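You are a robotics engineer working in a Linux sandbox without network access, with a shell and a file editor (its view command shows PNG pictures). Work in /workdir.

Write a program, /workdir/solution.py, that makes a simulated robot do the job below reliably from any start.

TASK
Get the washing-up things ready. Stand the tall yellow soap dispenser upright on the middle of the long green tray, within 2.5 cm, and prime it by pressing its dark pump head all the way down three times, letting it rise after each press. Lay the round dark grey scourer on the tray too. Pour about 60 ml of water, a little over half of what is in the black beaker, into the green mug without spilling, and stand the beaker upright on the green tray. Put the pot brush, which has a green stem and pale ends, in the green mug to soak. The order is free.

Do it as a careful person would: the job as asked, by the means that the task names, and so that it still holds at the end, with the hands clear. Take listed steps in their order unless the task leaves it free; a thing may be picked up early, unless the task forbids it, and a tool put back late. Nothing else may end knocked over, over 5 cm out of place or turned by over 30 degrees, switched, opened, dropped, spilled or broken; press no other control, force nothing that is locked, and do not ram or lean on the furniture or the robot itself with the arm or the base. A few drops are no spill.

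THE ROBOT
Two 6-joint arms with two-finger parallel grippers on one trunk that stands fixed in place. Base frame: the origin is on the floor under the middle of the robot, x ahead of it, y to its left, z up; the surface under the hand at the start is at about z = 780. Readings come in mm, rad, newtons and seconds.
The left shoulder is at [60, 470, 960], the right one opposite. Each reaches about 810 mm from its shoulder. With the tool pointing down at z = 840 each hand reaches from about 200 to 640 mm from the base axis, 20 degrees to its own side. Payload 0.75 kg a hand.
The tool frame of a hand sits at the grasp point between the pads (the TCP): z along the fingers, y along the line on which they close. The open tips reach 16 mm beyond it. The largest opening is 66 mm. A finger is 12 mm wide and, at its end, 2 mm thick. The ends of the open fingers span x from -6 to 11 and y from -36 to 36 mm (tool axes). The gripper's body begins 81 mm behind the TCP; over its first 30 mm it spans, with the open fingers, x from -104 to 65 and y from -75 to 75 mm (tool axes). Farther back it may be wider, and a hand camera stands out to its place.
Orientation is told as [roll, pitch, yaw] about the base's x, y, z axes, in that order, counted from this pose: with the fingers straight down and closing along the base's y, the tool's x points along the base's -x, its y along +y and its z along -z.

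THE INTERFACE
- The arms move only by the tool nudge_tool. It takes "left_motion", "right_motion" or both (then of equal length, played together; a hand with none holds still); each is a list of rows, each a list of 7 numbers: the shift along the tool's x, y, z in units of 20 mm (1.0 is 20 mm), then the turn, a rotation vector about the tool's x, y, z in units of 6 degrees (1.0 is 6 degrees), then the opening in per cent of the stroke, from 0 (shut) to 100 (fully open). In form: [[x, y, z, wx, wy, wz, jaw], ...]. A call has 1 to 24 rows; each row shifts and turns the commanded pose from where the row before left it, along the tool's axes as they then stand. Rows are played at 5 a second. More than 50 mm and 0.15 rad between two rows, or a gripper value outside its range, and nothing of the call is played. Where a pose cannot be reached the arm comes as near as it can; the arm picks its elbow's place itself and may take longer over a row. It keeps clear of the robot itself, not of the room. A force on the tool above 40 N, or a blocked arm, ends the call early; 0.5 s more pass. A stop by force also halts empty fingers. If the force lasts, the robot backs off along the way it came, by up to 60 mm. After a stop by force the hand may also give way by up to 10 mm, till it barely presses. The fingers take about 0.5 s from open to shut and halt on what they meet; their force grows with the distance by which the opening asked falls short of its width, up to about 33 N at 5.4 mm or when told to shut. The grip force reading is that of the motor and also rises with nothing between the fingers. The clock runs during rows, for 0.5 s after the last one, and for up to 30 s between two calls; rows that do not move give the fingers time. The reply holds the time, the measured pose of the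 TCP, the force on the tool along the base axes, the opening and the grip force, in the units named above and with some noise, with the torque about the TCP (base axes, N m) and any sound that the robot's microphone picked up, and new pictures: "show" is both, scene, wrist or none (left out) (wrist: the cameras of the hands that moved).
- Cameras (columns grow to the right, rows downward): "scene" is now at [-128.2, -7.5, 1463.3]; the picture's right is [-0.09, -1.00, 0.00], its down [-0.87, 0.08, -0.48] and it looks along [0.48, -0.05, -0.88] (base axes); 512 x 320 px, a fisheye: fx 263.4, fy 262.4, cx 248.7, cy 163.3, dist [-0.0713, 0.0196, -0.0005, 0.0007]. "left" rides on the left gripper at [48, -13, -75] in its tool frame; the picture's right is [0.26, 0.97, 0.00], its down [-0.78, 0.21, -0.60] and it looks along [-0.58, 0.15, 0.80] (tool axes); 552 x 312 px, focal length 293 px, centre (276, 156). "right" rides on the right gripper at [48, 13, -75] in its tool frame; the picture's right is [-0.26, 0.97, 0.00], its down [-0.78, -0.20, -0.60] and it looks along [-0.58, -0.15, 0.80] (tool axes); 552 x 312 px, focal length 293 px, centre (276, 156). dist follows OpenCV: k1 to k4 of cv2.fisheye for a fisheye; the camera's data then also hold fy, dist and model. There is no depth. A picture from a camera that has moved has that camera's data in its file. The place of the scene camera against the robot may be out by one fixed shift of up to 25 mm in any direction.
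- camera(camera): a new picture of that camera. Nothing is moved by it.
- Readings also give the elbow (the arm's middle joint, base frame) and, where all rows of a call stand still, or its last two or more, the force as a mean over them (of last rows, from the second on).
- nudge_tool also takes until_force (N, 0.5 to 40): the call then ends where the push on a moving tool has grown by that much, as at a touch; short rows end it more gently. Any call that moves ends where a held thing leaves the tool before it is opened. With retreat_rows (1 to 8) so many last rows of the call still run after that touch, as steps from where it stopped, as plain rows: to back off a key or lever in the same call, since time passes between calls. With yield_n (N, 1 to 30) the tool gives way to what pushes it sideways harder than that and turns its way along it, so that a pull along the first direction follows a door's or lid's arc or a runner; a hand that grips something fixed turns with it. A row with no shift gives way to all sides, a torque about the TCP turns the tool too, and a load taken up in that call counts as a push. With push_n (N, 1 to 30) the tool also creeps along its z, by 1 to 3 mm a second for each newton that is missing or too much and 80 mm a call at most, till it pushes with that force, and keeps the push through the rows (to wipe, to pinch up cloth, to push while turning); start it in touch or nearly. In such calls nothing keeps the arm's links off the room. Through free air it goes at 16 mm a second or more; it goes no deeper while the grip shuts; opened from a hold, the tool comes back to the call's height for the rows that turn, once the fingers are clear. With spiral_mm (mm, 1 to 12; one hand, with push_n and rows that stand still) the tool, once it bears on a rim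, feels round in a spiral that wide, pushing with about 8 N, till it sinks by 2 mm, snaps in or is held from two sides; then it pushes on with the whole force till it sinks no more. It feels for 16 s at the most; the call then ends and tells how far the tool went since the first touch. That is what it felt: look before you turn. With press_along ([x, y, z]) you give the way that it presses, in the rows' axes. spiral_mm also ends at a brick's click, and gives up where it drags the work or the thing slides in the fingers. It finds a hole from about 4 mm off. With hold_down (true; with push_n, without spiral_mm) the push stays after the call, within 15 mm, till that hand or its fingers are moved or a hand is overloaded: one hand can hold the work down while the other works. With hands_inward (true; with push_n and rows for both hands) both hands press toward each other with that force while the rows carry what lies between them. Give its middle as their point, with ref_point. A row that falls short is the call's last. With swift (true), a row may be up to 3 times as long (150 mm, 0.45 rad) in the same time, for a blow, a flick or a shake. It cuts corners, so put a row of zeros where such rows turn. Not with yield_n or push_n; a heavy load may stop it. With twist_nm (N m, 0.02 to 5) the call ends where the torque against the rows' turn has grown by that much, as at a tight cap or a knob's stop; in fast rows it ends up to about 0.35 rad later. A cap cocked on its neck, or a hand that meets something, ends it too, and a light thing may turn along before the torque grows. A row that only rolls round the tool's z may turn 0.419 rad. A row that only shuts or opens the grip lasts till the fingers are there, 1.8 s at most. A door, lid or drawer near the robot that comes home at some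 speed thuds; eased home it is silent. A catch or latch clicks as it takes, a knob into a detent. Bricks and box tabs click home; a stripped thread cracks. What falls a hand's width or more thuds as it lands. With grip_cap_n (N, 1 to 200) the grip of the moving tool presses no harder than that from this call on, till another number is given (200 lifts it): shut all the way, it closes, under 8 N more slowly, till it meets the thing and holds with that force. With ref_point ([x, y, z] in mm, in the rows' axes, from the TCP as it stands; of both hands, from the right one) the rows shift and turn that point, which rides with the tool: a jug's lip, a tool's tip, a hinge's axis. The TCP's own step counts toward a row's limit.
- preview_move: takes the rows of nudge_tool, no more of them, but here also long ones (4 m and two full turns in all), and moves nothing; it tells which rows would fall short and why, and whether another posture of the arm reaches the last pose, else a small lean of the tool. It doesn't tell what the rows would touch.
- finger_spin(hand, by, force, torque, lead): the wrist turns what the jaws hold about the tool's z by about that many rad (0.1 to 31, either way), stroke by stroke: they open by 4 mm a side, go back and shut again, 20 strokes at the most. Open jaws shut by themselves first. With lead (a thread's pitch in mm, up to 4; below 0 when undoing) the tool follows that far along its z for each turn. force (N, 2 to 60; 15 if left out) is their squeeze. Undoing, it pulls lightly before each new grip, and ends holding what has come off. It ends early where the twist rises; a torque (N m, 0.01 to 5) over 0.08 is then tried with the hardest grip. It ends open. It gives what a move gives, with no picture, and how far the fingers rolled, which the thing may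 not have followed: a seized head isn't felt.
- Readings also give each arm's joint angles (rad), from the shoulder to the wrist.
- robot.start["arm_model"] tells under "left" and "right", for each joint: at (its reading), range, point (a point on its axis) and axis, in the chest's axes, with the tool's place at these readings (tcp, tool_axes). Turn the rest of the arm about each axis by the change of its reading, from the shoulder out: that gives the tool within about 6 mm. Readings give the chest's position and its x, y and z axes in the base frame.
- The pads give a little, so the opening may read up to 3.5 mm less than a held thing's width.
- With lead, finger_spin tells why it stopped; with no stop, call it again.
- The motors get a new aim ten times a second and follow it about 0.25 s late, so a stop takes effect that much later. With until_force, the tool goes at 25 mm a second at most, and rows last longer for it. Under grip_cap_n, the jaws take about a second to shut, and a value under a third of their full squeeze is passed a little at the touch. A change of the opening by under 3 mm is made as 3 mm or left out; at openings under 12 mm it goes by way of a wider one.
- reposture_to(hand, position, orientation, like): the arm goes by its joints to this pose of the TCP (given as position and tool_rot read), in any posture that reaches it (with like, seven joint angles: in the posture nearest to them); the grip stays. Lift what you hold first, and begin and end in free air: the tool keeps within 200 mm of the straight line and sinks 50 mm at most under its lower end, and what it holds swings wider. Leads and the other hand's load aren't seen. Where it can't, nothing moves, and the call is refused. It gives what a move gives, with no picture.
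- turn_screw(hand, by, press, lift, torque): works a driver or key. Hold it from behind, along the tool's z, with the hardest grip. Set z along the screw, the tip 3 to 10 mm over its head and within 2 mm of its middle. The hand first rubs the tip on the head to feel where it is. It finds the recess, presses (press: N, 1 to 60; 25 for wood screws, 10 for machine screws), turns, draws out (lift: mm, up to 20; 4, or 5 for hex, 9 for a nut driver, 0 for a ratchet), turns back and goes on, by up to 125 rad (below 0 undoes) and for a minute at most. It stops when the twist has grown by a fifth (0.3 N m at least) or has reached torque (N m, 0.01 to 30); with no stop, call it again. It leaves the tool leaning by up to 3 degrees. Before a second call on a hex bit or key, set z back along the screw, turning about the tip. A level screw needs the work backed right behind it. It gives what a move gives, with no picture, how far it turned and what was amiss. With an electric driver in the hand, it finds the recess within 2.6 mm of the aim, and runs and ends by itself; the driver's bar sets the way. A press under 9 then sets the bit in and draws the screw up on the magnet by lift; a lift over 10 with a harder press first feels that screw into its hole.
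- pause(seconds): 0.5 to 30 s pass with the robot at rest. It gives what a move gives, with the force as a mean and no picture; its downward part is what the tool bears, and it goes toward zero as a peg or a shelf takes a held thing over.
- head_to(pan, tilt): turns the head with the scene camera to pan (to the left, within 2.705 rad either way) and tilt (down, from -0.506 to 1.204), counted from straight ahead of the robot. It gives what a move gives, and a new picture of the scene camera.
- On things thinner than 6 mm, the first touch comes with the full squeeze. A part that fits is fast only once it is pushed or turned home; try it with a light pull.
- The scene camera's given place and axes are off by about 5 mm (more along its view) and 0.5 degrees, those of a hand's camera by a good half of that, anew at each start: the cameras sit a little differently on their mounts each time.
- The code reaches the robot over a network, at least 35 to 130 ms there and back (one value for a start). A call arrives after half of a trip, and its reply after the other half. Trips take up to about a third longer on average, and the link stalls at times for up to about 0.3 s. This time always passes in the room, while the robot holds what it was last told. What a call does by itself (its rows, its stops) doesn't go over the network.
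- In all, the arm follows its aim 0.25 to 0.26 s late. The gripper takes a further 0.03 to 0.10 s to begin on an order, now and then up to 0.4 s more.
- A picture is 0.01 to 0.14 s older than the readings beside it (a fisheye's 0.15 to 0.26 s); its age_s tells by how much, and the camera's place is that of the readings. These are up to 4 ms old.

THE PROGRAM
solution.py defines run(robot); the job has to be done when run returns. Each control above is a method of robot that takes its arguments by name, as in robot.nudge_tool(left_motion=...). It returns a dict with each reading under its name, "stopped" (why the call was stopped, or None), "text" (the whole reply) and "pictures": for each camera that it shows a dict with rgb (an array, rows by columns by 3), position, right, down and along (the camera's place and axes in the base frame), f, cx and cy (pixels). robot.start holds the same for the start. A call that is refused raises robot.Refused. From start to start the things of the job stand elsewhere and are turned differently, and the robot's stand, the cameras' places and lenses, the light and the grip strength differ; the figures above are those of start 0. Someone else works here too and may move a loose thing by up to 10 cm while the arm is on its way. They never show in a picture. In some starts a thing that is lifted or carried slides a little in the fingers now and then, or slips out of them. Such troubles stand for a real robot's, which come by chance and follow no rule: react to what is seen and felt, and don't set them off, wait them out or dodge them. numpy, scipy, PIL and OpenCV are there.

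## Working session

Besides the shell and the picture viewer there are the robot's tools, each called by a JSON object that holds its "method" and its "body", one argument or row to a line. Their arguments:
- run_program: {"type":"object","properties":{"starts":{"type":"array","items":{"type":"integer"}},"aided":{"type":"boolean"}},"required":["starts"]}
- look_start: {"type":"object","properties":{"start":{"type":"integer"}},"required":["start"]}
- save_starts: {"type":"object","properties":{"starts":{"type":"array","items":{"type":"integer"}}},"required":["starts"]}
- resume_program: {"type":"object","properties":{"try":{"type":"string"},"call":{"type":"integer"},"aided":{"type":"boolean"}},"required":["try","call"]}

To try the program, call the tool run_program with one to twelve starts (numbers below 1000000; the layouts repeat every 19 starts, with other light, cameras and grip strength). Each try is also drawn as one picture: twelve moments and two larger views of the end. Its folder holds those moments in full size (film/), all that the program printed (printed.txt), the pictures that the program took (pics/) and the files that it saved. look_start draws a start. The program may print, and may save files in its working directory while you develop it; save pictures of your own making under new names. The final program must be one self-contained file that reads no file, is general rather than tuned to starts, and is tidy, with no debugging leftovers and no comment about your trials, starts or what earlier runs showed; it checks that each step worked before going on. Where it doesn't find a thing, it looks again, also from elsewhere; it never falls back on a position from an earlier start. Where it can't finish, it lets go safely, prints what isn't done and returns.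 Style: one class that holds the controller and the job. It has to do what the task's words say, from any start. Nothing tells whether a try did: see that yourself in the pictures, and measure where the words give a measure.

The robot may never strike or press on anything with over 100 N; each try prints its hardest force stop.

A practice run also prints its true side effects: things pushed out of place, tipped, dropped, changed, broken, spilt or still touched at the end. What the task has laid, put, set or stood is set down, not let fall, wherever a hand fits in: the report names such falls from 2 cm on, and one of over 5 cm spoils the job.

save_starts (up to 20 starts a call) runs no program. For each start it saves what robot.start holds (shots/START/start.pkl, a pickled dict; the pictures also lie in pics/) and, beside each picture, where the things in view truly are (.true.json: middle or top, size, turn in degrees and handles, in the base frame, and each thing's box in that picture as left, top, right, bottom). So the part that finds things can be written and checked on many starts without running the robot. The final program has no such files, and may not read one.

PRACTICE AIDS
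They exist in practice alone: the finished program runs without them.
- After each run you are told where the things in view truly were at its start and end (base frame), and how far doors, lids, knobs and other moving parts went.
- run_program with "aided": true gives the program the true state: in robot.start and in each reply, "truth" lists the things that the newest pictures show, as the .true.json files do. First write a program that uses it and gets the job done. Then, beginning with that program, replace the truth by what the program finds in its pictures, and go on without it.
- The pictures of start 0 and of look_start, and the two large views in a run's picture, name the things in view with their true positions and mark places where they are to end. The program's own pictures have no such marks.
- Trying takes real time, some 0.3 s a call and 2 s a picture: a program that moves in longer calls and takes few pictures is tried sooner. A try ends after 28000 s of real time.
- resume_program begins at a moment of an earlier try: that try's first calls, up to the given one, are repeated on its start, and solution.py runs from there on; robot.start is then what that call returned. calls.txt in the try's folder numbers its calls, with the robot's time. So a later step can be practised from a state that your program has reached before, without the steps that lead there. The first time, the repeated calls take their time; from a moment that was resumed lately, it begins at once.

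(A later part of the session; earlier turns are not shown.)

```bash
cd /workdir; sed -n 1,420p solution.py
```

```text
"""Get the washing-up things ready.

The places of the things and the errors of the cameras and joints are kept in one Kalman filter,
which is fed by fitting the things' outlines to every picture. Grasps, set-downs and the pour are
chosen from many candidates by reach and clearance, and are played as joint paths that allow for
the joints' sag and friction. Lengths are in mm and angles in rad.
"""
import collections
import contextlib
import itertools
from types import SimpleNamespace

import cv2
import numpy as np
from scipy import ndimage
from scipy.sparse import csgraph
from scipy.spatial.distance import cdist
from scipy.spatial.transform import Rotation

X, Y, Z = range(3)
DEG = np.pi / 180

# The robot.
HANDS = ("left", "right")
SIDE = {"left": 1, "right": -1}
OTHER = {"left": "right", "right": "left"}
SHOULDER = {"left": np.array([60.0, 470, 960]), "right": np.array([60.0, -470, 960])}
UPPER_ARM, FOREARM, HAND, ELBOW_SET = 305.9, 300.0, 199.7, 0.1967
JOINT_LOW = np.array([-3.054, -1.815, 0.035, -3.054, 0.06, -3.054])  # the wrist is never straightened
JOINT_HIGH = np.array([3.054, 1.222, 3.107, 3.054, 2.199, 3.054])
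FRICTION = np.array([0.2, 0.4, 0.5, 0.2, 0.28, 0.25]) * DEG
FRICTION_BY_REACH = np.array([0, 0.74, 0, 0, 0, 0]) * DEG / 500
SAG_BY_REACH = np.array([0, 1.42, 0.37, 0, 0, 0]) * DEG / 500
TRIM_RANGE = np.array([[[-3], [-0.3]], [[3], [1.5]]]) * DEG  # of the sag and the friction learnt on the way
OPENING = 66.0
HEAD_TILT = 0.82
PLATFORM = np.array([156.0, 848])  # the x and z of the upper front edge of the robot's body
MAST = np.array([-130.0, 0, 150])  # the x, y and radius of the robot's neck and head
EYE = np.array([48.0, -13, -74])  # the left hand's camera, in the tool frame
PAD = 3.5  # the middle of the fingertips, along the tool's x
TIP = np.array([8.0, 0, 16])  # the lower edge of the shut fingertips, in the tool frame
# Balls (x, y, z, radius) in the tool frame that cover the open fingers and the rest of the hand.
HAND_BALLS = np.array([(x, side * y, z, r) for side in (-1, 1) for x, y, z, r in
                       [(3.5, 36, 10, 6), (4, 39, -8, 9), (5, 44, -30, 15), (4, 48, -58, 22)]]
                      + [(0, y, -95, 20) for y in (-58, -30, 0, 30, 58)]
                      + [(-82, 0, -104, 27), (-48, 0, -108, 29), (46, -12, -92, 20), (46, 12, -92, 20),
                         (0, 0, -128, 42), (0, 0, -165, 40), (0, 0, -200, 38)])
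# The outlines of the open fingertips as the left hand's camera sees them, in the tool frame.
FINGER_EDGES = np.array([[(21.2, -33, -17.9), (9.1, -33, 15.9), (-1.3, -33, 15.9), (-3.5, -33, -9.2)],
                         [(-7.3, 33, -10.0), (-1.9, 33, 16.6), (8.5, 33, 16.7), (20.3, 33, -21.3)]])
# What the fingers hide from the left hand's camera when open and when shut, in units of its focal length.
FINGER_OUTLINES = np.array([[[(-1.2, -0.27), (-0.29, -0.345), (-0.29, -0.16), (-0.89, 0.8), (-1.2, 0.8)],
                             [(0.31, -0.19), (1.2, 0.26), (1.2, 0.8), (0.37, 0.8), (0.235, -0.05)]],
                            [[(-1.2, -0.33), (0.05, -0.27), (0.05, -0.09), (-0.15, 0.8), (-1.2, 0.8)],
                             [(-0.01, -0.26), (1.2, 0.2), (1.2, 0.8), (0.05, 0.8), (-0.03, -0.12)]]])

# The table and the things on it.
TABLE = 780.0
WORK_AREA = (200, 720), (-570, 480)  # the ranges of x and y
FLOOR = 4.0  # the thickness of the tray's, the mug's and the beaker's floor
# The colours of things against the table's wood, as mixtures of normal distributions:
# weight, then the middle and the spread of (redness, greenness, lightness).
COLOURS = {
    "wood": [(0.45, (-0.02, 0.02, 0.11), (0.035, 0.045, 0.1)), (0.36, (0.02, 0, -0.1), (0.035, 0.045, 0.12)),
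             (0.13, (0.04, 0, -0.59), (0.06, 0.06, 0.25)), (0.06, (-0.08, 0, 0.28), (0.04, 0.05, 0.14))],
    "other": [(1.0, (-0.1, 0, -0.3), (0.4, 0.4, 0.8))],
    "yellow": [(0.6, (-0.13, 0.43, -0.12), (0.05, 0.08, 0.23)), (0.32, (-0.01, 0.31, -0.61), (0.06, 0.11, 0.22)),
               (0.08, (-0.26, 0.56, -0.66), (0.07, 0.1, 0.34))],
    "green": [(0.48, (-0.44, 0.49, -0.1), (0.055, 0.06, 0.24)), (0.32, (-0.33, 0.35, -0.07), (0.06, 0.07, 0.25)),
              (0.11, (-0.34, 0.54, -0.9), (0.17, 0.16, 0.35)), (0.09, (-0.13, 0.2, -0.4), (0.07, 0.08, 0.21))],
    "black": [(0.44, (-0.23, 0.04, -1.42), (0.07, 0.14, 0.45)), (0.38, (-0.06, -0.03, -1.07), (0.09, 0.08, 0.31)),
              (0.18, (-0.34, 0.42, -1.32), (0.06, 0.14, 0.31))],
    "grey": [(0.72, (-0.26, -0.02, -0.45), (0.04, 0.04, 0.2)), (0.17, (-0.14, -0.05, -0.74), (0.07, 0.05, 0.4)),
             (0.11, (-0.32, 0.18, -0.74), (0.04, 0.1, 0.32))],
    "pale": [(0.77, (-0.3, -0.01, 0.45), (0.04, 0.04, 0.13)), (0.23, (-0.23, 0, 0.05), (0.08, 0.07, 0.25))],
    "stem": [(0.6, (-0.77, 0.97, -0.38), (0.14, 0.19, 0.2)), (0.4, (-1.06, 1.32, -0.6), (0.21, 0.24, 0.29))],
}


def turn(axis, angle):
    """Homogeneous rotations about a coordinate axis."""
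    angle = np.asarray(angle, float)
    out = np.zeros(angle.shape + (4, 4)) + np.eye(4)
    i, j = (axis + 1) % 3, (axis + 2) % 3
    out[..., i, i] = out[..., j, j] = np.cos(angle)
    out[..., j, i] = np.sin(angle)
    out[..., i, j] = -np.sin(angle)
    return out


def shift(x, y=None, z=None):
    """Homogeneous translations, from vectors or from their three components."""
    offset = np.asarray(x, float) if y is None else np.stack(np.broadcast_arrays(x, y, z), -1)
    out = np.zeros(offset.shape[:-1] + (4, 4)) + np.eye(4)
    out[..., :3, 3] = offset
    return out


def from_vector(vector):
    """Poses from (shift, rotation vector)."""
    out = shift(vector[..., :3])
    out[..., :3, :3] = Rotation.from_rotvec(vector[..., 3:]).as_matrix()
    return out


def to_vector(pose):
    return np.concatenate([pose[..., :3, 3], Rotation.from_matrix(pose[..., :3, :3]).as_rotvec()], -1)


def place_of(pose):
    return pose[..., :3, 3]


def yaw_of(pose):
    return np.arctan2(pose[Y, X], pose[X, X])


def transform(pose, points):
    return points @ np.swapaxes(pose[..., :3, :3], -1, -2) + pose[..., None, :3, 3]


def unit(vector):
    return vector / (np.linalg.norm(vector, axis=-1, keepdims=True) + 1e-9)


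def excess(value, limit, scale):
    """Squared overshoot of a limit, in units of scale."""
    return (np.maximum(value - limit, 0) / scale) ** 2


def aimed(point, azimuth, dip):
    """Tool poses at point that close level and point along azimuth, dip below the horizon."""
    return shift(point) @ turn(Z, azimuth) @ turn(Y, np.pi / 2 + np.asarray(dip))


def bearing(hand, point):
    offset = point - SHOULDER[hand]
    return np.arctan2(offset[..., Y], offset[..., X])


def links(hand, joints):
    """Poses of the elbow, the wrist and the tool."""
    q, sign = np.moveaxis(joints, -1, 0), -SIDE[hand]
    elbow = shift(SHOULDER[hand]) @ turn(Z, sign * q[0]) @ turn(Y, q[1] + ELBOW_SET) @ shift(0, 0, UPPER_ARM)
    wrist = elbow @ turn(Y, q[2] - ELBOW_SET) @ shift(0, 0, FOREARM)
    return elbow, wrist, wrist @ turn(Z, sign * q[3]) @ turn(Y, q[4]) @ turn(Z, sign * q[5]) @ shift(0, 0, HAND)


def forward(hand, joints):
    return links(hand, joints)[2]


def inverse(hand, tool):
    """Joint angles for tool poses, always with the wrist bent the same way; NaN if too far."""
    wrist = place_of(tool) - HAND * tool[..., :3, Z] - SHOULDER[hand]
    span = np.linalg.norm(wrist, axis=-1)
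    waist = np.arctan2(wrist[..., Y], wrist[..., X])
    with np.errstate(invalid="ignore"):
        lean = np.arccos(wrist[..., Z] / span)
        upper = lean - np.arccos((UPPER_ARM ** 2 + span ** 2 - FOREARM ** 2) / (2 * UPPER_ARM * span))
        fore = lean + np.arccos((FOREARM ** 2 + span ** 2 - UPPER_ARM ** 2) / (2 * FOREARM * span))
    rest = turn(Y, -fore) @ turn(Z, -waist) @ tool
    sign = -SIDE[hand]
    return np.stack(np.broadcast_arrays(
        sign * waist, upper - ELBOW_SET, fore - upper + ELBOW_SET,
        sign * np.arctan2(rest[..., Y, Z], rest[..., X, Z]), np.arccos(np.clip(rest[..., Z, Z], -1, 1)),
        sign * np.arctan2(rest[..., Z, Y], -rest[..., Z, X])), -1)


def strain(joints):
    """The cost of postures that stretch the arm, straighten the wrist, lean far back or near a joint's end."""
    beyond = np.maximum(joints - JOINT_HIGH, JOINT_LOW - joints).max(-1)
    return (excess(-joints[..., 2], -0.85, 0.22) + excess(-joints[..., 4], -0.42, 0.13)
            + excess(-joints[..., 1], 0.4, 0.1) + excess(beyond, -0.2, 0.1))


def between(start, end, spacing=12.0):
    """Poses along the straight way from start (left out) to end."""
    step = to_vector(np.linalg.inv(start) @ end)
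    count = int(max(np.linalg.norm(step[:3]) / spacing, np.linalg.norm(step[3:]) / 0.06)) + 1
    return start @ from_vector(np.outer(np.arange(1, count + 1) / count, step))


def refine(path, spacing):
    """A joint path with points put in, so that no joint steps farther than spacing."""
    pieces = [np.linspace(a, b, int(np.abs(b - a).max() / spacing) + 2)[1:] for a, b in zip(path, path[1:])]
    return np.vstack([path[:1], *pieces])


def lathe(*rings):
    """Points on a round body, from rings (radius, height)."""
    angles = np.linspace(0, 2 * np.pi, 48, endpoint=False)
    return np.array([(r * np.cos(a), r * np.sin(a), z) for r, z in rings for a in angles])


def slab(*layers, middle=0.0):
    """Points on a block, from layers (half length, half width, corner radius, height)."""
    return np.array([(middle + sx * (x - r + r * np.cos(a)), sy * (y - r + r * np.sin(a)), z)
                     for x, y, r, z in layers for sx in (-1, 1) for sy in (-1, 1)
                     for a in np.linspace(0, np.pi / 2, 5)])


def bar(half_length, half_width, bottom, top, middle=0.0):
    """Points on a level bar with rounded edges."""
    return slab(*[(half_length - inset, half_width - inset, 3.5 - inset, z) for inset, z in
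                  [(3, bottom), (0, bottom + 3), (0, top - 3), (3, top)]], middle=middle)


def part(points, colour, use="find, fit"):
    """A convex part; its outline serves to "find" the thing, see it from "near", "fit" it finely or tell its "turn"."""
    return SimpleNamespace(points=points, colour=colour, use=use)


# Each thing's parts, in a frame at the middle of its foot.
PARTS = {
    "tray": [part(slab((118, 43, 16.7, 0), (120, 47.5, 20.7, 16)), "green", "find, fit, turn")],
    "dispenser": [part(lathe((27.1, 0), (27.1, 148.6)), "yellow"),
                  part(lathe((27.1, 148.6), (11.8, 192.4)), "yellow", "find, fit, near"),
                  part(lathe((11.8, 192.4), (12.5, 215)), None),
                  part(bar(30.5, 9.5, 239.5, 251, middle=17.5), "black", "near, turn")],
    "mug": [part(lathe((31.7, 0), (39.8, 95)), "green"),
            part(slab((17, 4.5, 2, 70), (17, 4.5, 2, 79), middle=51), "green", "turn"),
            part(slab((4, 4.5, 2, 28), (4, 4.5, 2, 72), middle=64), "green", "turn")],
    "beaker": [part(lathe((25.2, 0), (31.8, 85)), "black")],
    "brush": [part(slab((18, 10.5, 3, 0), (19.2, 15, 3, 7), (19.2, 15, 3, 15), (17, 14, 3, 17.5)),
                   "pale", "find, fit, turn"),
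              part(lathe((5.9, 18.4), (6.5, 103)), "stem", "find"),
              part(bar(18, 7.2, 103, 118), "pale", "find, turn")],
    "scourer": [part(lathe((20.3, 0), (26.6, 8), (26.6, 18), (15.5, 26)), "grey")],
}
# A brush that has fallen over is a shape of its own, between lying flat and on edge; LYING is its foot in a
# frame under its middle.
BRUSHES = ("brush", "fallen brush")
LYING = shift(-59, 0, 17.5) @ turn(Y, 92 * DEG)
PARTS["fallen brush"] = [
    part(transform(LYING, slab((15, 15, 3, 0), (17, 17, 3, 7), (17, 17, 3, 17))), "pale", "find, fit, turn"),
    part(transform(LYING, PARTS["brush"][1].points), "stem", "find, fit, turn"),
    part(transform(LYING, bar(11, 11, 103, 118)), "pale", "find, turn")]
# The contrast from which a fit is taken for a thing that is being looked for.
SURE = {"tray": 0.6, "dispenser": 0.5, "mug": 0.55, "beaker": 0.5, "brush": 0.6, "scourer": 0.8, "fallen brush": 0.5}
HEIGHT = {name: max(piece.points[:, Z].max() for piece in parts) for name, parts in PARTS.items()}
# Upright cylinders (x, radius, bottom, top) that cover each thing.
COLUMNS = {
    "tray": [],
    "dispenser": [(0, 28, 0, 165), (0, 20, 165, 190), (0, 13, 190, 251), (20, 12, 239, 251), (38, 12, 239, 251)],
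    "mug": [(0, 40, 0, 95), (55, 15, 20, 82)],
    "beaker": [(0, 32, 0, 85)],
    "brush": [(0, 25, 0, 19), (0, 7, 19, 103), (0, 21, 103, 118)],
    "scourer": [(0, 27, 0, 26)],
    "fallen brush": [(-50, 21, 0, 38), (-17, 16, 0, 25), (17, 16, 0, 25), (51, 20, 0, 36)],
}
# The inside of the vessels: the radius at the table's height and at the rim.
INSIDE = {"beaker": (22.8, 29.4), "mug": (29.2, 37.3)}
# How the water differs from a vessel's wall in (redness, greenness, lightness).
WATER_SHADE = {"beaker": (0, 0, 1), "mug": (0.5, -1, 0)}

# How things are held: the height of the fingers' aim and how far the TCP stays short of it, the dips of the
# tool that will do, the least and the most that the opening reads in the hold, how much it widens to let go,
# and for setting down the height to come in at and the leeway.
GRASPS = {name: SimpleNamespace(height=height, short=short, dips=np.radians(dips), widths=widths, release=release,
                                hover=hover, leeway=leeway)
          for name, height, short, dips, widths, release, hover, leeway in [
              ("dispenser", 199, -2, [3, 9, 15, 21], (16, 28), 44, 58, 6),
              ("beaker", 39, 7, [26, 33, 40, 47, 54], (49, 60), 14, 45, 4),
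              ("brush", 110, -12, [38, 52, 66, 80], (7, 21), 22, 45, 3),
              ("scourer", 16, 8, [32, 40, 48, 58, 70, 82], (47, 59), 9, 45, 3),
              ("fallen brush", 14, 9, [45, 56, 67, 78], (6, 44), 19, 45, 3)]}
RIGHTING = aimed([0, 0, 110], 0, np.radians([14, 24, 34, 44])) @ shift(-PAD, 0, -9)  # holds on a fallen brush's bar
HANGING = ("dispenser", "brush")  # held at the top, so that a small swing takes the foot far off
AZIMUTHS = np.arange(-72, 73, 12) * DEG  # of the tool, counted from the line from the shoulder
VIEW_DIP = 60 * DEG
STAND_OFF = 65.0
CARRY_HEIGHT = 35.0  # things are carried low where there is room, so that a slip does little harm
SLIDE = 25.0  # how far down a thing is taken to have slid when the opening has changed
LIFTING_REACH = 560.0  # from the shoulder; farther out, the arm is slow to lift the heavy dispenser
DROOP = np.array([5.0, 0, 0])  # how much nearer the robot the dispenser's foot hangs than the joints tell
TRAY_HALF = np.array([120, 47.5])
TRAY_END = 77.0  # from the tray's middle to the places of the beaker and the scourer
RELAY_COST = (5.0, 3.0)  # of a second move, for things that can fall over and for the scourer
HOPELESS = 20.0  # the cost from which a plan is not tried
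PORTION = 60.0
POUR_GAP = 11.0
POUR_RATES = 9 * DEG, 15 * DEG  # down and up, in a row
POUR_LEAD = 12.7 * DEG  # how far a brisk pour tips beyond the tilt that would leave the rest in the beaker
POUR_SIDES = np.arange(-75, 76, 25) * DEG
OUTLET = np.array([[44.0, 0, 239]])  # where the soap leaves the dispenser's nozzle
PUMP_TRAVEL = 14.0
PRESSES = 3
MOST_FAILURES = 6
MOST_ROUNDS = 30

# What the filter estimates, and how far each may be out at first.
TURN_DOUBT = 0.3
STIR = 10.0  # how much farther a thing that has just been moved may go
DOUBT = {
    "scene": [15, 15, 15] + [0.6 * DEG] * 3,
    **{hand: [2, 2, 4] + [0.4 * DEG] * 3 for hand in HANDS},
    **{hand + " joints": np.array([1.5, 1.3, 1.6, 2.5, 2.5, 2.5]) * DEG for hand in HANDS},
    "picture": [0.7, 0.7, 0.7] + [0.15 * DEG] * 3,
    "table": [3],
    **{name: [40, 40, TURN_DOUBT] for name in PARTS if name != "fallen brush"},
}
ENDS = np.cumsum([len(spread) for spread in DOUBT.values()])
SLOT = {key: slice(end - len(DOUBT[key]), end) for key, end in zip(DOUBT, ENDS)}
SLOT["fallen brush"] = SLOT["brush"]


def inner_radius(vessel, height):
    return np.interp(height, (0, HEIGHT[vessel]), INSIDE[vessel])


def volume(vessel, level):
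    """The water in an upright vessel, in ml."""
    low, high = inner_radius(vessel, FLOOR), inner_radius(vessel, level)
    return np.pi * (level - FLOOR) * (low * low + low * high + high * high) / 3000


def brim_tilt(millilitres):
    """The tilt at which the beaker holds just so much."""
    tilts = np.linspace(90, 0, 46)[:, None] * DEG
    heights = np.linspace(FLOOR, HEIGHT["beaker"], 81)
    radii = inner_radius("beaker", heights)
    shore = np.clip((radii[-1] - (heights[-1] - heights) / np.tan(tilts + 1e-6)) / radii, -1, 1)
    wet = radii ** 2 * (np.arccos(shore) - shore * np.sqrt(1 - shore ** 2))
    return np.interp(millilitres, wet.mean(1) * np.ptp(heights) / 1000, tilts[:, 0])


def pouring(mug, heading, tilt, gap):
    """Poses of the beaker, tipped toward heading, with its lip over the mug and its wall gap above the rim."""
    slope = 85.6 * DEG - tilt
    height = np.minimum(42 * np.tan(slope), HEIGHT["beaker"] * np.sin(slope)) + gap / np.maximum(np.cos(slope), 0.5)
    return (shift(mug) @ shift(0, 0, HEIGHT["mug"] + height) @ turn(Z, heading) @ turn(Y, tilt)
            @ shift(-31, 0, -HEIGHT["beaker"]))


def beside(mug, heading, height):
    """Poses of the upright beaker next to the mug, from which it tips toward heading."""
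    return shift(mug) @ turn(Z, heading) @ shift(-100, 0, height)


def holds_on(name):
    """Tool poses on a thing, one for each dip, in a frame at its foot whose x is the tool's azimuth."""
    grasp = GRASPS[name]
    return aimed([0, 0, grasp.height], 0, grasp.dips) @ shift(-PAD, 0, -grasp.short)


def beyond_rim(tray, points):
    """How far outside the tray's rim points lie, seen from above; negative inside."""
    over = np.abs(transform(np.linalg.inv(tray), points)[..., :2]) - TRAY_HALF
    return np.linalg.norm(np.maximum(over, 0), axis=-1) + np.minimum(over.max(-1), 0)


def dripping(tray, stances):
    """The cost of standing the dispenser on the tray so that its soap may miss the tray."""
    on_tray = beyond_rim(tray, place_of(stances)) < 0
    return on_tray * excess(beyond_rim(tray, transform(stances, OUTLET))[..., 0], -20, 5)


def nearness(gap):
    """A cost that sets in as a gap narrows, and rises steeply once it is gone."""
    return excess(-gap, -25, 25) + excess(-gap, 0, 4)


def project(view, camera, points):
    """The pixels and depths of points, seen from a camera pose."""
    local = (points - camera[..., None, :3, 3]) @ camera[..., :3, :3]
    depth = local[..., Z]
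    flat = local[..., :2] / np.maximum(depth, 1)[..., None]
    if view.fisheye is not None:
        radius = np.hypot(flat[..., :1], flat[..., 1:]) + 1e-9
        angle = np.arctan(radius)
        flat = flat * (angle * np.polyval([*view.fisheye[::-1], 1], angle * angle) / radius)
    return flat * view.focal + view.centre, depth


def pick(image, pixels):
    """The image's values at the nearest pixels; beyond the border, the border's."""
    columns = np.clip(pixels[..., 0] + 0.5, 0, image.shape[1] - 1).astype(int)
    rows = np.clip(pixels[..., 1] + 0.5, 0, image.shape[0] - 1).astype(int)
    return image[rows, columns]


def profile(image, pixels, normals, offsets):
    """The image's values along the normals through pixels, smoothed sideways."""
    total = 0
    for side in (-1, 0, 1):
        grid = (pixels + side * normals[:, ::-1] * [1, -1])[:, None] + normals[:, None] * offsets[:, None]
        total = total + cv2.remap(image, grid.astype(np.float32), None, cv2.INTER_LINEAR,
                                  borderMode=cv2.BORDER_REPLICATE)
    return total / 3


def hull_of(camera, points):
    """The corners of a convex body's outline, in order; None if it is mostly behind the camera."""
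    local = (points - place_of(camera)) @ camera[:3, :3]
    ahead = local[:, Z] > 10
    if ahead.mean() < 0.6:
        return None
    flat = np.float32(1000 * local[ahead, :2] / local[ahead, 2:])
    return points[ahead][cv2.convexHull(flat, returnPoints=False)[:, 0]]


def rim_points(camera, corners, spacing):
    """Points spaced along an outline as it is seen (in rad), with its outward normals."""
    rays = corners - place_of(camera)
    ranges = np.linalg.norm(rays, axis=1)
    onward = np.roll(rays, -1, 0)
    lengths = np.linalg.norm(unit(onward) - unit(rays), axis=1) + 1e-9
    starts = np.cumsum(lengths) - lengths
    count = int(lengths.sum() / spacing) + 3
    marks = (np.arange(count) + 0.5) * lengths.sum() / count
    side = np.searchsorted(starts, marks) - 1
    share = (marks - starts[side]) / lengths[side]
    share = share * ranges[side] / (share * ranges[side] + (1 - share) * np.roll(ranges, -1)[side])
    return corners[side] + share[:, None] * (onward - rays)[side], unit(np.cross(onward, rays))[side]


def within(camera, corners, points):
    """Whether points are seen inside an outline."""
    rays = corners - place_of(camera)
```

{"method": "run_program", "body": {
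  "starts": [514,515,516,517,518,519,520,521,522,523]
}}

```text
start 514: the program ran to its end; ended at 312 s after 216 calls; force stops 0; side effects: none; picture: runs/079_start514/film.png
truly, at the start (base frame, mm): soap dispenser middle [534.0, 292.0, 887.0], turned -13.0 degrees; sponge tray middle [613.0, 61.0, 788.0], turned 80.0 degrees; soap pump middle [530.0, 275.0, 1024.0], slid to -0.0 (shut 0.0, open 14.0); steel scourer middle [538.0, -259.0, 793.0], turned 155.0 degrees; beaker middle [483.0, 196.0, 823.0], turned -26.0 degrees; tea mug middle [390.0, 22.0, 828.0], turned 136.0 degrees; pot brush middle [412.0, -193.0, 839.0], turned 36.0 degrees; floor fan vanes middle [62.0, -736.0, 990.0], turned to 0.0 degrees (shut 0.0, open 180.0)
truly, at the end (base frame, mm): soap dispenser middle [615.0, 56.0, 891.0], turned -30.0 degrees; sponge tray middle [613.0, 61.0, 788.0], turned 80.0 degrees; soap pump middle [606.0, 41.0, 1028.0], slid to -0.0 (shut 0.0, open 14.0); steel scourer middle [600.0, -10.0, 797.0], turned 147.0 degrees; beaker middle [627.0, 135.0, 827.0], turned -3.0 degrees; tea mug middle [390.0, 22.0, 828.0], turned 136.0 degrees; pot brush middle [399.0, 10.0, 843.0], turned 53.0 degrees; water jug middle [450.0, 510.0, 845.0], turned -90.0 degrees; floor fan vanes middle [62.0, -736.0, 990.0], turned to 0.0 degrees (shut 0.0, open 180.0)
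truly, parts that move: soap pump slides from 0 (shut) to 14 (open) mm: -0 at the start, -0 to 14 on the way, -0 at the end; floor fan vanes turns from 0 (shut) to 180 (open) degrees: 0 at the start, 0 to 0 on the way, 0 at the end; cartridge lock lever slides from 0 (shut) to 28 (open) mm: 27.7 at the start, 27.7 to 27.7 on the way, 27.7 at the end; table stove knob turns from 0 (shut) to 150 (open) degrees: 0 at the start, 0 to 0 on the way, 0 at the end; rice cooker cook key slides from 0 (shut) to 2 (open) mm: -0 at the start, -0 to -0 on the way, -0 at the end; rice cooker lid turns from 0 (shut) to 100 (open) degrees: -0 at the start, -0 to -0 on the way, -0 at the end; cartridge cover turns from 0 (shut) to 115 (open) degrees: -0 at the start, -0 to -0 on the way, -0 at the end
All is done; the mug holds about 58 ml.

start 515: the program ran to its end; ended at 354 s after 244 calls; force stops 0; side effects: none; picture: runs/079_start515/film.png
truly, at the start (base frame, mm): soap dispenser middle [421.0, 154.0, 887.0], turned 80.0 degrees; sponge tray middle [550.0, -9.0, 788.0], turned 86.0 degrees; soap pump middle [438.0, 151.0, 1024.0], slid to -0.0 (shut 0.0, open 14.0); steel scourer middle [463.0, -291.0, 793.0], turned 89.0 degrees; beaker middle [410.0, 256.0, 823.0], turned -70.0 degrees; tea mug middle [319.0, 13.0, 828.0], turned -152.0 degrees; pot brush middle [394.0, -124.0, 839.0], turned 177.0 degrees
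truly, at the end (base frame, mm): soap dispenser middle [557.0, -14.0, 891.0], turned 29.0 degrees; sponge tray middle [551.0, -8.0, 788.0], turned 86.0 degrees; soap pump middle [565.0, -29.0, 1028.0], slid to -0.0 (shut 0.0, open 14.0); steel scourer middle [548.0, -80.0, 797.0], turned 92.0 degrees; beaker middle [552.0, 69.0, 827.0], turned -63.0 degrees; tea mug middle [319.0, 13.0, 828.0], turned -152.0 degrees; pot brush middle [336.0, 20.0, 843.0], turned -143.0 degrees; water jug middle [350.0, 460.0, 845.0], turned -90.0 degrees; rice measure middle [540.0, 520.0, 815.0], turned -90.0 degrees
truly, parts that move: soap pump slides from 0 (shut) to 14 (open) mm: -0 at the start, -0 to 14 on the way, -0 at the end; table stove knob turns from 0 (shut) to 150 (open) degrees: 0 at the start, 0 to 0 on the way, 0 at the end; cartridge lock lever slides from 0 (shut) to 28 (open) mm: 27.7 at the start, 27.7 to 27.7 on the way, 27.7 at the end; cartridge cover turns from 0 (shut) to 115 (open) degrees: -0 at the start, -0 to -0 on the way, -0 at the end; rice cooker cook key slides from 0 (shut) to 2 (open) mm: -0 at the start, -0 to -0 on the way, -0 at the end; sesame mill crank turns from 0 (shut) to 360 (open) degrees: -0 at the start, -0 to -0 on the way, -0 at the end; rice cooker lid turns from 0 (shut) to 100 (open) degrees: -0 at the start, -0 to -0 on the way, -0 at the end
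Trying again: the beaker has slid in the fingers.
All is done; the mug holds about 68 ml.

start 516: the program ran to its end; ended at 357 s after 232 calls; force stops 0; side effects: none; picture: runs/079_start516/film.png
truly, at the start (base frame, mm): soap dispenser middle [565.0, 284.0, 887.0], turned 19.0 degrees; sponge tray middle [630.0, 60.0, 788.0], turned 79.0 degrees; soap pump middle [571.0, 268.0, 1024.0], slid to -0.0 (shut 0.0, open 14.0); steel scourer middle [490.0, -185.0, 793.0], turned -165.0 degrees; beaker middle [348.0, 230.0, 823.0], turned -21.0 degrees; tea mug middle [334.0, 21.0, 828.0], turned 146.0 degrees; pot brush middle [304.0, -181.0, 839.0], turned -110.0 degrees; floor fan vanes middle [12.0, -686.0, 990.0], turned to 0.0 degrees (shut 0.0, open 180.0); small pot middle [400.0, -700.0, 818.0], turned -90.0 degrees
truly, at the end (base frame, mm): soap dispenser middle [633.0, 59.0, 891.0], turned 3.0 degrees; sponge tray middle [629.0, 59.0, 788.0], turned 79.0 degrees; soap pump middle [634.0, 42.0, 1028.0], slid to -0.0 (shut 0.0, open 14.0); steel scourer middle [615.0, -11.0, 797.0], turned -135.0 degrees; beaker middle [645.0, 131.0, 827.0], turned -36.0 degrees; tea mug middle [334.0, 21.0, 828.0], turned 146.0 degrees; pot brush middle [346.0, 18.0, 843.0], turned -107.0 degrees; water jug middle [400.0, 560.0, 845.0], turned -90.0 degrees; floor fan vanes middle [12.0, -686.0, 990.0], turned to 0.0 degrees (shut 0.0, open 180.0); small pot middle [400.0, -700.0, 818.0], turned -90.0 degrees
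truly, parts that move: soap pump slides from 0 (shut) to 14 (open) mm: -0 at the start, -0 to 14 on the way, -0 at the end; floor fan vanes turns from 0 (shut) to 180 (open) degrees: 0 at the start, 0 to 0 on the way, 0 at the end; cartridge lock lever slides from 0 (shut) to 28 (open) mm: 27.7 at the start, 27.7 to 27.7 on the way, 27.7 at the end; table stove knob turns from 0 (shut) to 150 (open) degrees: 0 at the start, 0 to 0 on the way, 0 at the end; rice cooker cook key slides from 0 (shut) to 2 (open) mm: -0 at the start, -0 to -0 on the way, -0 at the end; cartridge cover turns from 0 (shut) to 115 (open) degrees: -0 at the start, -0 to -0 on the way, -0 at the end; salad spinner lid turns from 0 (shut) to 100 (open) degrees: -0 at the start, -0 to -0 on the way, -0 at the end; salad spinner crank turns from 0 (shut) to 360 (open) degrees: 0 at the start, 0 to 0 on the way, 0 at the end
All is done; the mug holds about 62 ml.

start 517: the program ran to its end; ended at 406 s after 269 calls; force stops 0; side effects: none; picture: runs/079_start517/film.png
truly, at the start (base frame, mm): soap dispenser middle [534.0, 330.0, 887.0], turned -63.0 degrees; sponge tray middle [635.0, 58.0, 788.0], turned 76.0 degrees; soap pump middle [518.0, 322.0, 1024.0], slid to -0.0 (shut 0.0, open 14.0); steel scourer middle [533.0, -248.0, 793.0], turned -135.0 degrees; beaker middle [376.0, 106.0, 823.0], turned -91.0 degrees; tea mug middle [449.0, -15.0, 828.0], turned -159.0 degrees; pot brush middle [459.0, -135.0, 839.0], turned 164.0 degrees; floor fan vanes middle [12.0, -736.0, 990.0], turned to 0.0 degrees (shut 0.0, open 180.0)
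truly, at the end (base frame, mm): soap dispenser middle [637.0, 56.0, 891.0], turned -59.0 degrees; sponge tray middle [635.0, 58.0, 788.0], turned 76.0 degrees; soap pump middle [622.0, 48.0, 1028.0], slid to -0.0 (shut 0.0, open 14.0); steel scourer middle [616.0, -11.0, 797.0], turned -133.0 degrees; beaker middle [652.0, 128.0, 827.0], turned -49.0 degrees; tea mug middle [449.0, -15.0, 828.0], turned -159.0 degrees; pot brush middle [467.0, -9.0, 843.0], turned -155.0 degrees; water jug middle [400.0, 510.0, 845.0], turned -90.0 degrees; floor fan vanes middle [12.0, -736.0, 990.0], turned to 0.0 degrees (shut 0.0, open 180.0)
truly, parts that move: soap pump slides from 0 (shut) to 14 (open) mm: -0 at the start, -0 to 14 on the way, -0 at the end; floor fan vanes turns from 0 (shut) to 180 (open) degrees: 0 at the start, 0 to 0 on the way, 0 at the end; cartridge lock lever slides from 0 (shut) to 28 (open) mm: 27.7 at the start, 27.7 to 27.7 on the way, 27.7 at the end; table stove knob turns from 0 (shut) to 150 (open) degrees: 0 at the start, 0 to 0 on the way, 0 at the end; rice cooker cook key slides from 0 (shut) to 2 (open) mm: -0 at the start, -0 to -0 on the way, -0 at the end; cartridge cover turns from 0 (shut) to 115 (open) degrees: -0 at the start, -0 to -0 on the way, -0 at the end; rice cooker lid turns from 0 (shut) to 100 (open) degrees: -0 at the start, -0 to -0 on the way, -0 at the end; sesame mill crank turns from 0 (shut) to 360 (open) degrees: -0 at the start, -0 to -0 on the way, -0 at the end
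Trying again: the right hand cannot get to its goal.
All is done; the mug holds about 64 ml.

start 518: the program ran to its end; ended at 321 s after 222 calls; force stops 0; side effects: none; picture: runs/079_start518/film.png
truly, at the start (base frame, mm): soap dispenser middle [403.0, 175.0, 887.0], turned 6.0 degrees; sponge tray middle [554.0, -5.0, 788.0], turned 95.0 degrees; soap pump middle [405.0, 158.0, 1024.0], slid to -0.0 (shut 0.0, open 14.0); steel scourer middle [486.0, -334.0, 793.0], turned -69.0 degrees; beaker middle [414.0, 62.0, 823.0], turned -56.0 degrees; tea mug middle [292.0, -113.0, 828.0], turned -59.0 degrees; pot brush middle [391.0, -152.0, 839.0], turned -151.0 degrees; water jug middle [350.0, 410.0, 845.0], turned -90.0 degrees; rice measure middle [540.0, 470.0, 815.0], turned -90.0 degrees
truly, at the end (base frame, mm): soap dispenser middle [553.0, -6.0, 891.0], turned 15.0 degrees; sponge tray middle [554.0, -4.0, 788.0], turned 95.0 degrees; soap pump middle [557.0, -23.0, 1028.0], slid to -0.0 (shut 0.0, open 14.0); steel scourer middle [559.0, -80.0, 797.0], turned -62.0 degrees; beaker middle [551.0, 71.0, 827.0], turned -22.0 degrees; tea mug middle [292.0, -113.0, 828.0], turned -59.0 degrees; pot brush middle [288.0, -99.0, 843.0], turned -121.0 degrees; water jug middle [350.0, 410.0, 845.0], turned -90.0 degrees; rice measure middle [540.0, 470.0, 815.0], turned -90.0 degrees
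truly, parts that move: soap pump slides from 0 (shut) to 14 (open) mm: -0 at the start, -0 to 14 on the way, -0 at the end; table stove knob turns from 0 (shut) to 150 (open) degrees: 0 at the start, 0 to 0 on the way, 0 at the end; cartridge lock lever slides from 0 (shut) to 28 (open) mm: 27.7 at the start, 27.7 to 27.7 on the way, 27.7 at the end; cartridge cover turns from 0 (shut) to 115 (open) degrees: -0 at the start, -0 to -0 on the way, -0 at the end; rice cooker cook key slides from 0 (shut) to 2 (open) mm: -0 at the start, -0 to -0 on the way, -0 at the end; rice cooker lid turns from 0 (shut) to 100 (open) degrees: -0 at the start, -0 to -0 on the way, -0 at the end
All is done; the mug holds about 61 ml.

start 519: the program ran to its end; ended at 342 s after 219 calls; force stops 0; side effects: none; picture: runs/079_start519/film.png
truly, at the start (base frame, mm): soap dispenser middle [538.0, 203.0, 887.0], turned 102.0 degrees; sponge tray middle [604.0, -16.0, 788.0], turned -122.0 degrees; soap pump middle [555.0, 206.0, 1024.0], slid to -0.0 (shut 0.0, open 14.0); steel scourer middle [515.0, -206.0, 793.0], turned -158.0 degrees; beaker middle [305.0, 133.0, 823.0], turned -55.0 degrees; tea mug middle [415.0, 42.0, 828.0], turned -74.0 degrees; pot brush middle [403.0, -258.0, 839.0], turned 153.0 degrees
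truly, at the end (base frame, mm): soap dispenser middle [600.0, -14.0, 891.0], turned 125.0 degrees; sponge tray middle [604.0, -16.0, 788.0], turned -122.0 degrees; soap pump middle [614.0, -4.0, 1028.0], slid to -0.0 (shut 0.0, open 14.0); steel scourer middle [562.0, -81.0, 797.0], turned -163.0 degrees; beaker middle [649.0, 45.0, 827.0], turned -84.0 degrees; tea mug middle [415.0, 42.0, 828.0], turned -74.0 degrees; pot brush middle [413.0, 58.0, 843.0], turned -160.0 degrees; water jug middle [400.0, 459.0, 845.0], turned -90.0 degrees
truly, parts that move: soap pump slides from 0 (shut) to 14 (open) mm: -0 at the start, -0 to 14 on the way, -0 at the end; rice cooker cook key slides from 0 (shut) to 2 (open) mm: -0 at the start, -0 to -0 on the way, -0 at the end; cartridge lock lever slides from 0 (shut) to 28 (open) mm: 27.7 at the start, 27.7 to 27.7 on the way, 27.7 at the end; table stove knob turns from 0 (shut) to 150 (open) degrees: 0 at the start, 0 to 0 on the way, 0 at the end; cartridge cover turns from 0 (shut) to 115 (open) degrees: -0 at the start, -0 to -0 on the way, -0 at the end; rice cooker lid turns from 0 (shut) to 100 (open) degrees: -0 at the start, -0 to -0 on the way, -0 at the end; sesame mill crank turns from 0 (shut) to 360 (open) degrees: -0 at the start, -0 to -0 on the way, -0 at the end
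All is done; the mug holds about 56 ml.

start 520: the program ran to its end; ended at 392 s after 264 calls; force stops 0; side effects: none; picture: runs/079_start520/film.png
truly, at the start (base frame, mm): soap dispenser middle [364.0, 129.0, 887.0], turned 9.0 degrees; sponge tray middle [588.0, -122.0, 788.0], turned -80.0 degrees; soap pump middle [367.0, 112.0, 1024.0], slid to -0.0 (shut 0.0, open 14.0); steel scourer middle [391.0, -460.0, 793.0], turned -166.0 degrees; beaker middle [358.0, -63.0, 823.0], turned -65.0 degrees; tea mug middle [315.0, -167.0, 828.0], turned 166.0 degrees; pot brush middle [321.0, -351.0, 839.0], turned -102.0 degrees; water jug middle [350.0, 309.0, 845.0], turned -90.0 degrees
truly, at the end (base frame, mm): soap dispenser middle [591.0, -119.0, 891.0], turned -15.0 degrees; sponge tray middle [590.0, -120.0, 788.0], turned -80.0 degrees; soap pump middle [586.0, -136.0, 1028.0], slid to -0.0 (shut 0.0, open 14.0); steel scourer middle [601.0, -192.0, 797.0], turned -166.0 degrees; beaker middle [578.0, -43.0, 827.0], turned -31.0 degrees; tea mug middle [315.0, -167.0, 828.0], turned 166.0 degrees; pot brush middle [330.0, -172.0, 843.0], turned -131.0 degrees; water jug middle [350.0, 309.0, 845.0], turned -90.0 degrees
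truly, parts that move: soap pump slides from 0 (shut) to 14 (open) mm: -0 at the start, -0 to 14 on the way, -0 at the end; rice cooker cook key slides from 0 (shut) to 2 (open) mm: -0 at the start, -0 to -0 on the way, -0 at the end; table stove knob turns from 0 (shut) to 150 (open) degrees: 0 at the start, 0 to 0 on the way, 0 at the end; cartridge lock lever slides from 0 (shut) to 28 (open) mm: 27.7 at the start, 27.7 to 27.7 on the way, 27.7 at the end; cartridge cover turns from 0 (shut) to 115 (open) degrees: -0 at the start, -0 to -0 on the way, -0 at the end; rice cooker lid turns from 0 (shut) to 100 (open) degrees: -0 at the start, -0 to -0 on the way, -0 at the end; sesame mill crank turns from 0 (shut) to 360 (open) degrees: -0 at the start, -0 to -0 on the way, -0 at the end
All is done; the mug holds about 61 ml.

start 521: the program ran to its end; ended at 337 s after 230 calls; force stops 0; side effects: none; picture: runs/079_start521/film.png
truly, at the start (base frame, mm): soap dispenser middle [418.0, 378.0, 887.0], turned -47.0 degrees; sponge tray middle [628.0, 132.0, 788.0], turned -86.0 degrees; soap pump middle [405.0, 366.0, 1024.0], slid to -0.0 (shut 0.0, open 14.0); steel scourer middle [487.0, -113.0, 793.0], turned -65.0 degrees; beaker middle [385.0, 280.0, 823.0], turned 114.0 degrees; tea mug middle [381.0, 84.0, 828.0], turned -94.0 degrees; pot brush middle [426.0, -223.0, 839.0], turned -56.0 degrees; floor fan vanes middle [12.0, -686.0, 990.0], turned to 0.0 degrees (shut 0.0, open 180.0); small pot middle [400.0, -700.0, 818.0], turned -90.0 degrees
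truly, at the end (base frame, mm): soap dispenser middle [634.0, 130.0, 891.0], turned -27.0 degrees; sponge tray middle [629.0, 131.0, 788.0], turned -86.0 degrees; soap pump middle [626.0, 114.0, 1028.0], slid to -0.0 (shut 0.0, open 14.0); steel scourer middle [635.0, 54.0, 797.0], turned -47.0 degrees; beaker middle [624.0, 207.0, 827.0], turned 145.0 degrees; tea mug middle [381.0, 84.0, 828.0], turned -95.0 degrees; pot brush middle [380.0, 101.0, 843.0], turned 35.0 degrees; water jug middle [400.0, 560.0, 845.0], turned -90.0 degrees; floor fan vanes middle [12.0, -686.0, 990.0], turned to 0.0 degrees (shut 0.0, open 180.0); small pot middle [400.0, -700.0, 818.0], turned -90.0 degrees
truly, parts that move: soap pump slides from 0 (shut) to 14 (open) mm: -0 at the start, -0 to 14 on the way, -0 at the end; floor fan vanes turns from 0 (shut) to 180 (open) degrees: 0 at the start, 0 to 0 on the way, 0 at the end; cartridge lock lever slides from 0 (shut) to 28 (open) mm: 27.7 at the start, 27.7 to 27.7 on the way, 27.7 at the end; table stove knob turns from 0 (shut) to 150 (open) degrees: 0 at the start, 0 to 0 on the way, 0 at the end; cartridge cover turns from 0 (shut) to 115 (open) degrees: -0 at the start, -0 to -0 on the way, -0 at the end; rice cooker cook key slides from 0 (shut) to 2 (open) mm: -0 at the start, -0 to -0 on the way, -0 at the end; rice cooker lid turns from 0 (shut) to 100 (open) degrees: -0 at the start, -0 to -0 on the way, -0 at the end; sesame mill crank turns from 0 (shut) to 360 (open) degrees: -0 at the start, -0 to -0 on the way, -0 at the end
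All is done; the mug holds about 63 ml.

start 522: the program ran to its end; ended at 313 s after 221 calls; force stops 0; side effects: none; picture: runs/079_start522/film.png
truly, at the start (base frame, mm): soap dispenser middle [450.0, 287.0, 887.0], turned -157.0 degrees; sponge tray middle [600.0, 66.0, 788.0], turned 105.0 degrees; soap pump middle [443.0, 303.0, 1024.0], slid to -0.0 (shut 0.0, open 14.0); steel scourer middle [379.0, -231.0, 793.0], turned -148.0 degrees; beaker middle [412.0, 132.0, 823.0], turned 15.0 degrees; tea mug middle [299.0, 84.0, 828.0], turned 81.0 degrees; pot brush middle [352.0, -43.0, 839.0], turned 71.0 degrees; small pot middle [350.0, -750.0, 818.0], turned -90.0 degrees
truly, at the end (base frame, mm): soap dispenser middle [599.0, 62.0, 891.0], turned -158.0 degrees; sponge tray middle [600.0, 66.0, 788.0], turned 105.0 degrees; soap pump middle [592.0, 78.0, 1028.0], slid to -0.0 (shut 0.0, open 14.0); steel scourer middle [618.0, -1.0, 797.0], turned 179.0 degrees; beaker middle [576.0, 139.0, 827.0], turned 38.0 degrees; tea mug middle [299.0, 84.0, 828.0], turned 81.0 degrees; pot brush middle [299.0, 69.0, 843.0], turned 79.0 degrees; water jug middle [350.0, 510.0, 845.0], turned -90.0 degrees
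truly, parts that move: soap pump slides from 0 (shut) to 14 (open) mm: -0 at the start, -0 to 14 on the way, -0 at the end; table stove knob turns from 0 (shut) to 150 (open) degrees: 0 at the start, 0 to 0 on the way, 0 at the end; cartridge lock lever slides from 0 (shut) to 28 (open) mm: 27.7 at the start, 27.7 to 27.7 on the way, 27.7 at the end; cartridge cover turns from 0 (shut) to 115 (open) degrees: -0 at the start, -0 to -0 on the way, -0 at the end; sesame mill crank turns from 0 (shut) to 360 (open) degrees: -0 at the start, -0 to -0 on the way, -0 at the end; rice cooker cook key slides from 0 (shut) to 2 (open) mm: -0 at the start, -0 to -0 on the way, -0 at the end; rice cooker lid turns from 0 (shut) to 100 (open) degrees: -0 at the start, -0 to -0 on the way, -0 at the end
All is done; the mug holds about 59 ml.

start 523: the program ran to its end; ended at 353 s after 223 calls; force stops 0; side effects: none; picture: runs/079_start523/film.png
truly, at the start (base frame, mm): soap dispenser middle [497.0, 68.0, 887.0], turned -95.0 degrees; sponge tray middle [605.0, -39.0, 788.0], turned 99.0 degrees; soap pump middle [480.0, 70.0, 1024.0], slid to -0.0 (shut 0.0, open 14.0); steel scourer middle [478.0, -216.0, 793.0], turned 74.0 degrees; beaker middle [324.0, 103.0, 823.0], turned -50.0 degrees; tea mug middle [408.0, -58.0, 828.0], turned -11.0 degrees; pot brush middle [291.0, -201.0, 839.0], turned 134.0 degrees; water jug middle [350.0, 409.0, 845.0], turned -90.0 degrees; rice measure middle [540.0, 470.0, 815.0], turned -90.0 degrees
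truly, at the end (base frame, mm): soap dispenser middle [603.0, -37.0, 891.0], turned -131.0 degrees; sponge tray middle [606.0, -38.0, 788.0], turned 99.0 degrees; soap pump middle [590.0, -25.0, 1028.0], slid to -0.0 (shut 0.0, open 14.0); steel scourer middle [613.0, -109.0, 797.0], turned 64.0 degrees; beaker middle [593.0, 38.0, 827.0], turned 4.0 degrees; tea mug middle [409.0, -58.0, 828.0], turned -11.0 degrees; pot brush middle [392.0, -55.0, 843.0], turned 51.0 degrees; water jug middle [350.0, 409.0, 845.0], turned -90.0 degrees
truly, parts that move: soap pump slides from 0 (shut) to 14 (open) mm: -0 at the start, -0 to 14 on the way, -0 at the end; table stove knob turns from 0 (shut) to 150 (open) degrees: 0 at the start, 0 to 0 on the way, 0 at the end; cartridge lock lever slides from 0 (shut) to 28 (open) mm: 27.7 at the start, 27.7 to 27.7 on the way, 27.7 at the end; cartridge cover turns from 0 (shut) to 115 (open) degrees: -0 at the start, -0 to -0 on the way, -0 at the end; rice cooker cook key slides from 0 (shut) to 2 (open) mm: -0 at the start, -0 to -0 on the way, -0 at the end; rice cooker lid turns from 0 (shut) to 100 (open) degrees: -0 at the start, -0 to -0 on the way, -0 at the end; sesame mill crank turns from 0 (shut) to 360 (open) degrees: -0 at the start, -0 to -0 on the way, -0 at the end
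All is done; the mug holds about 60 ml.
```

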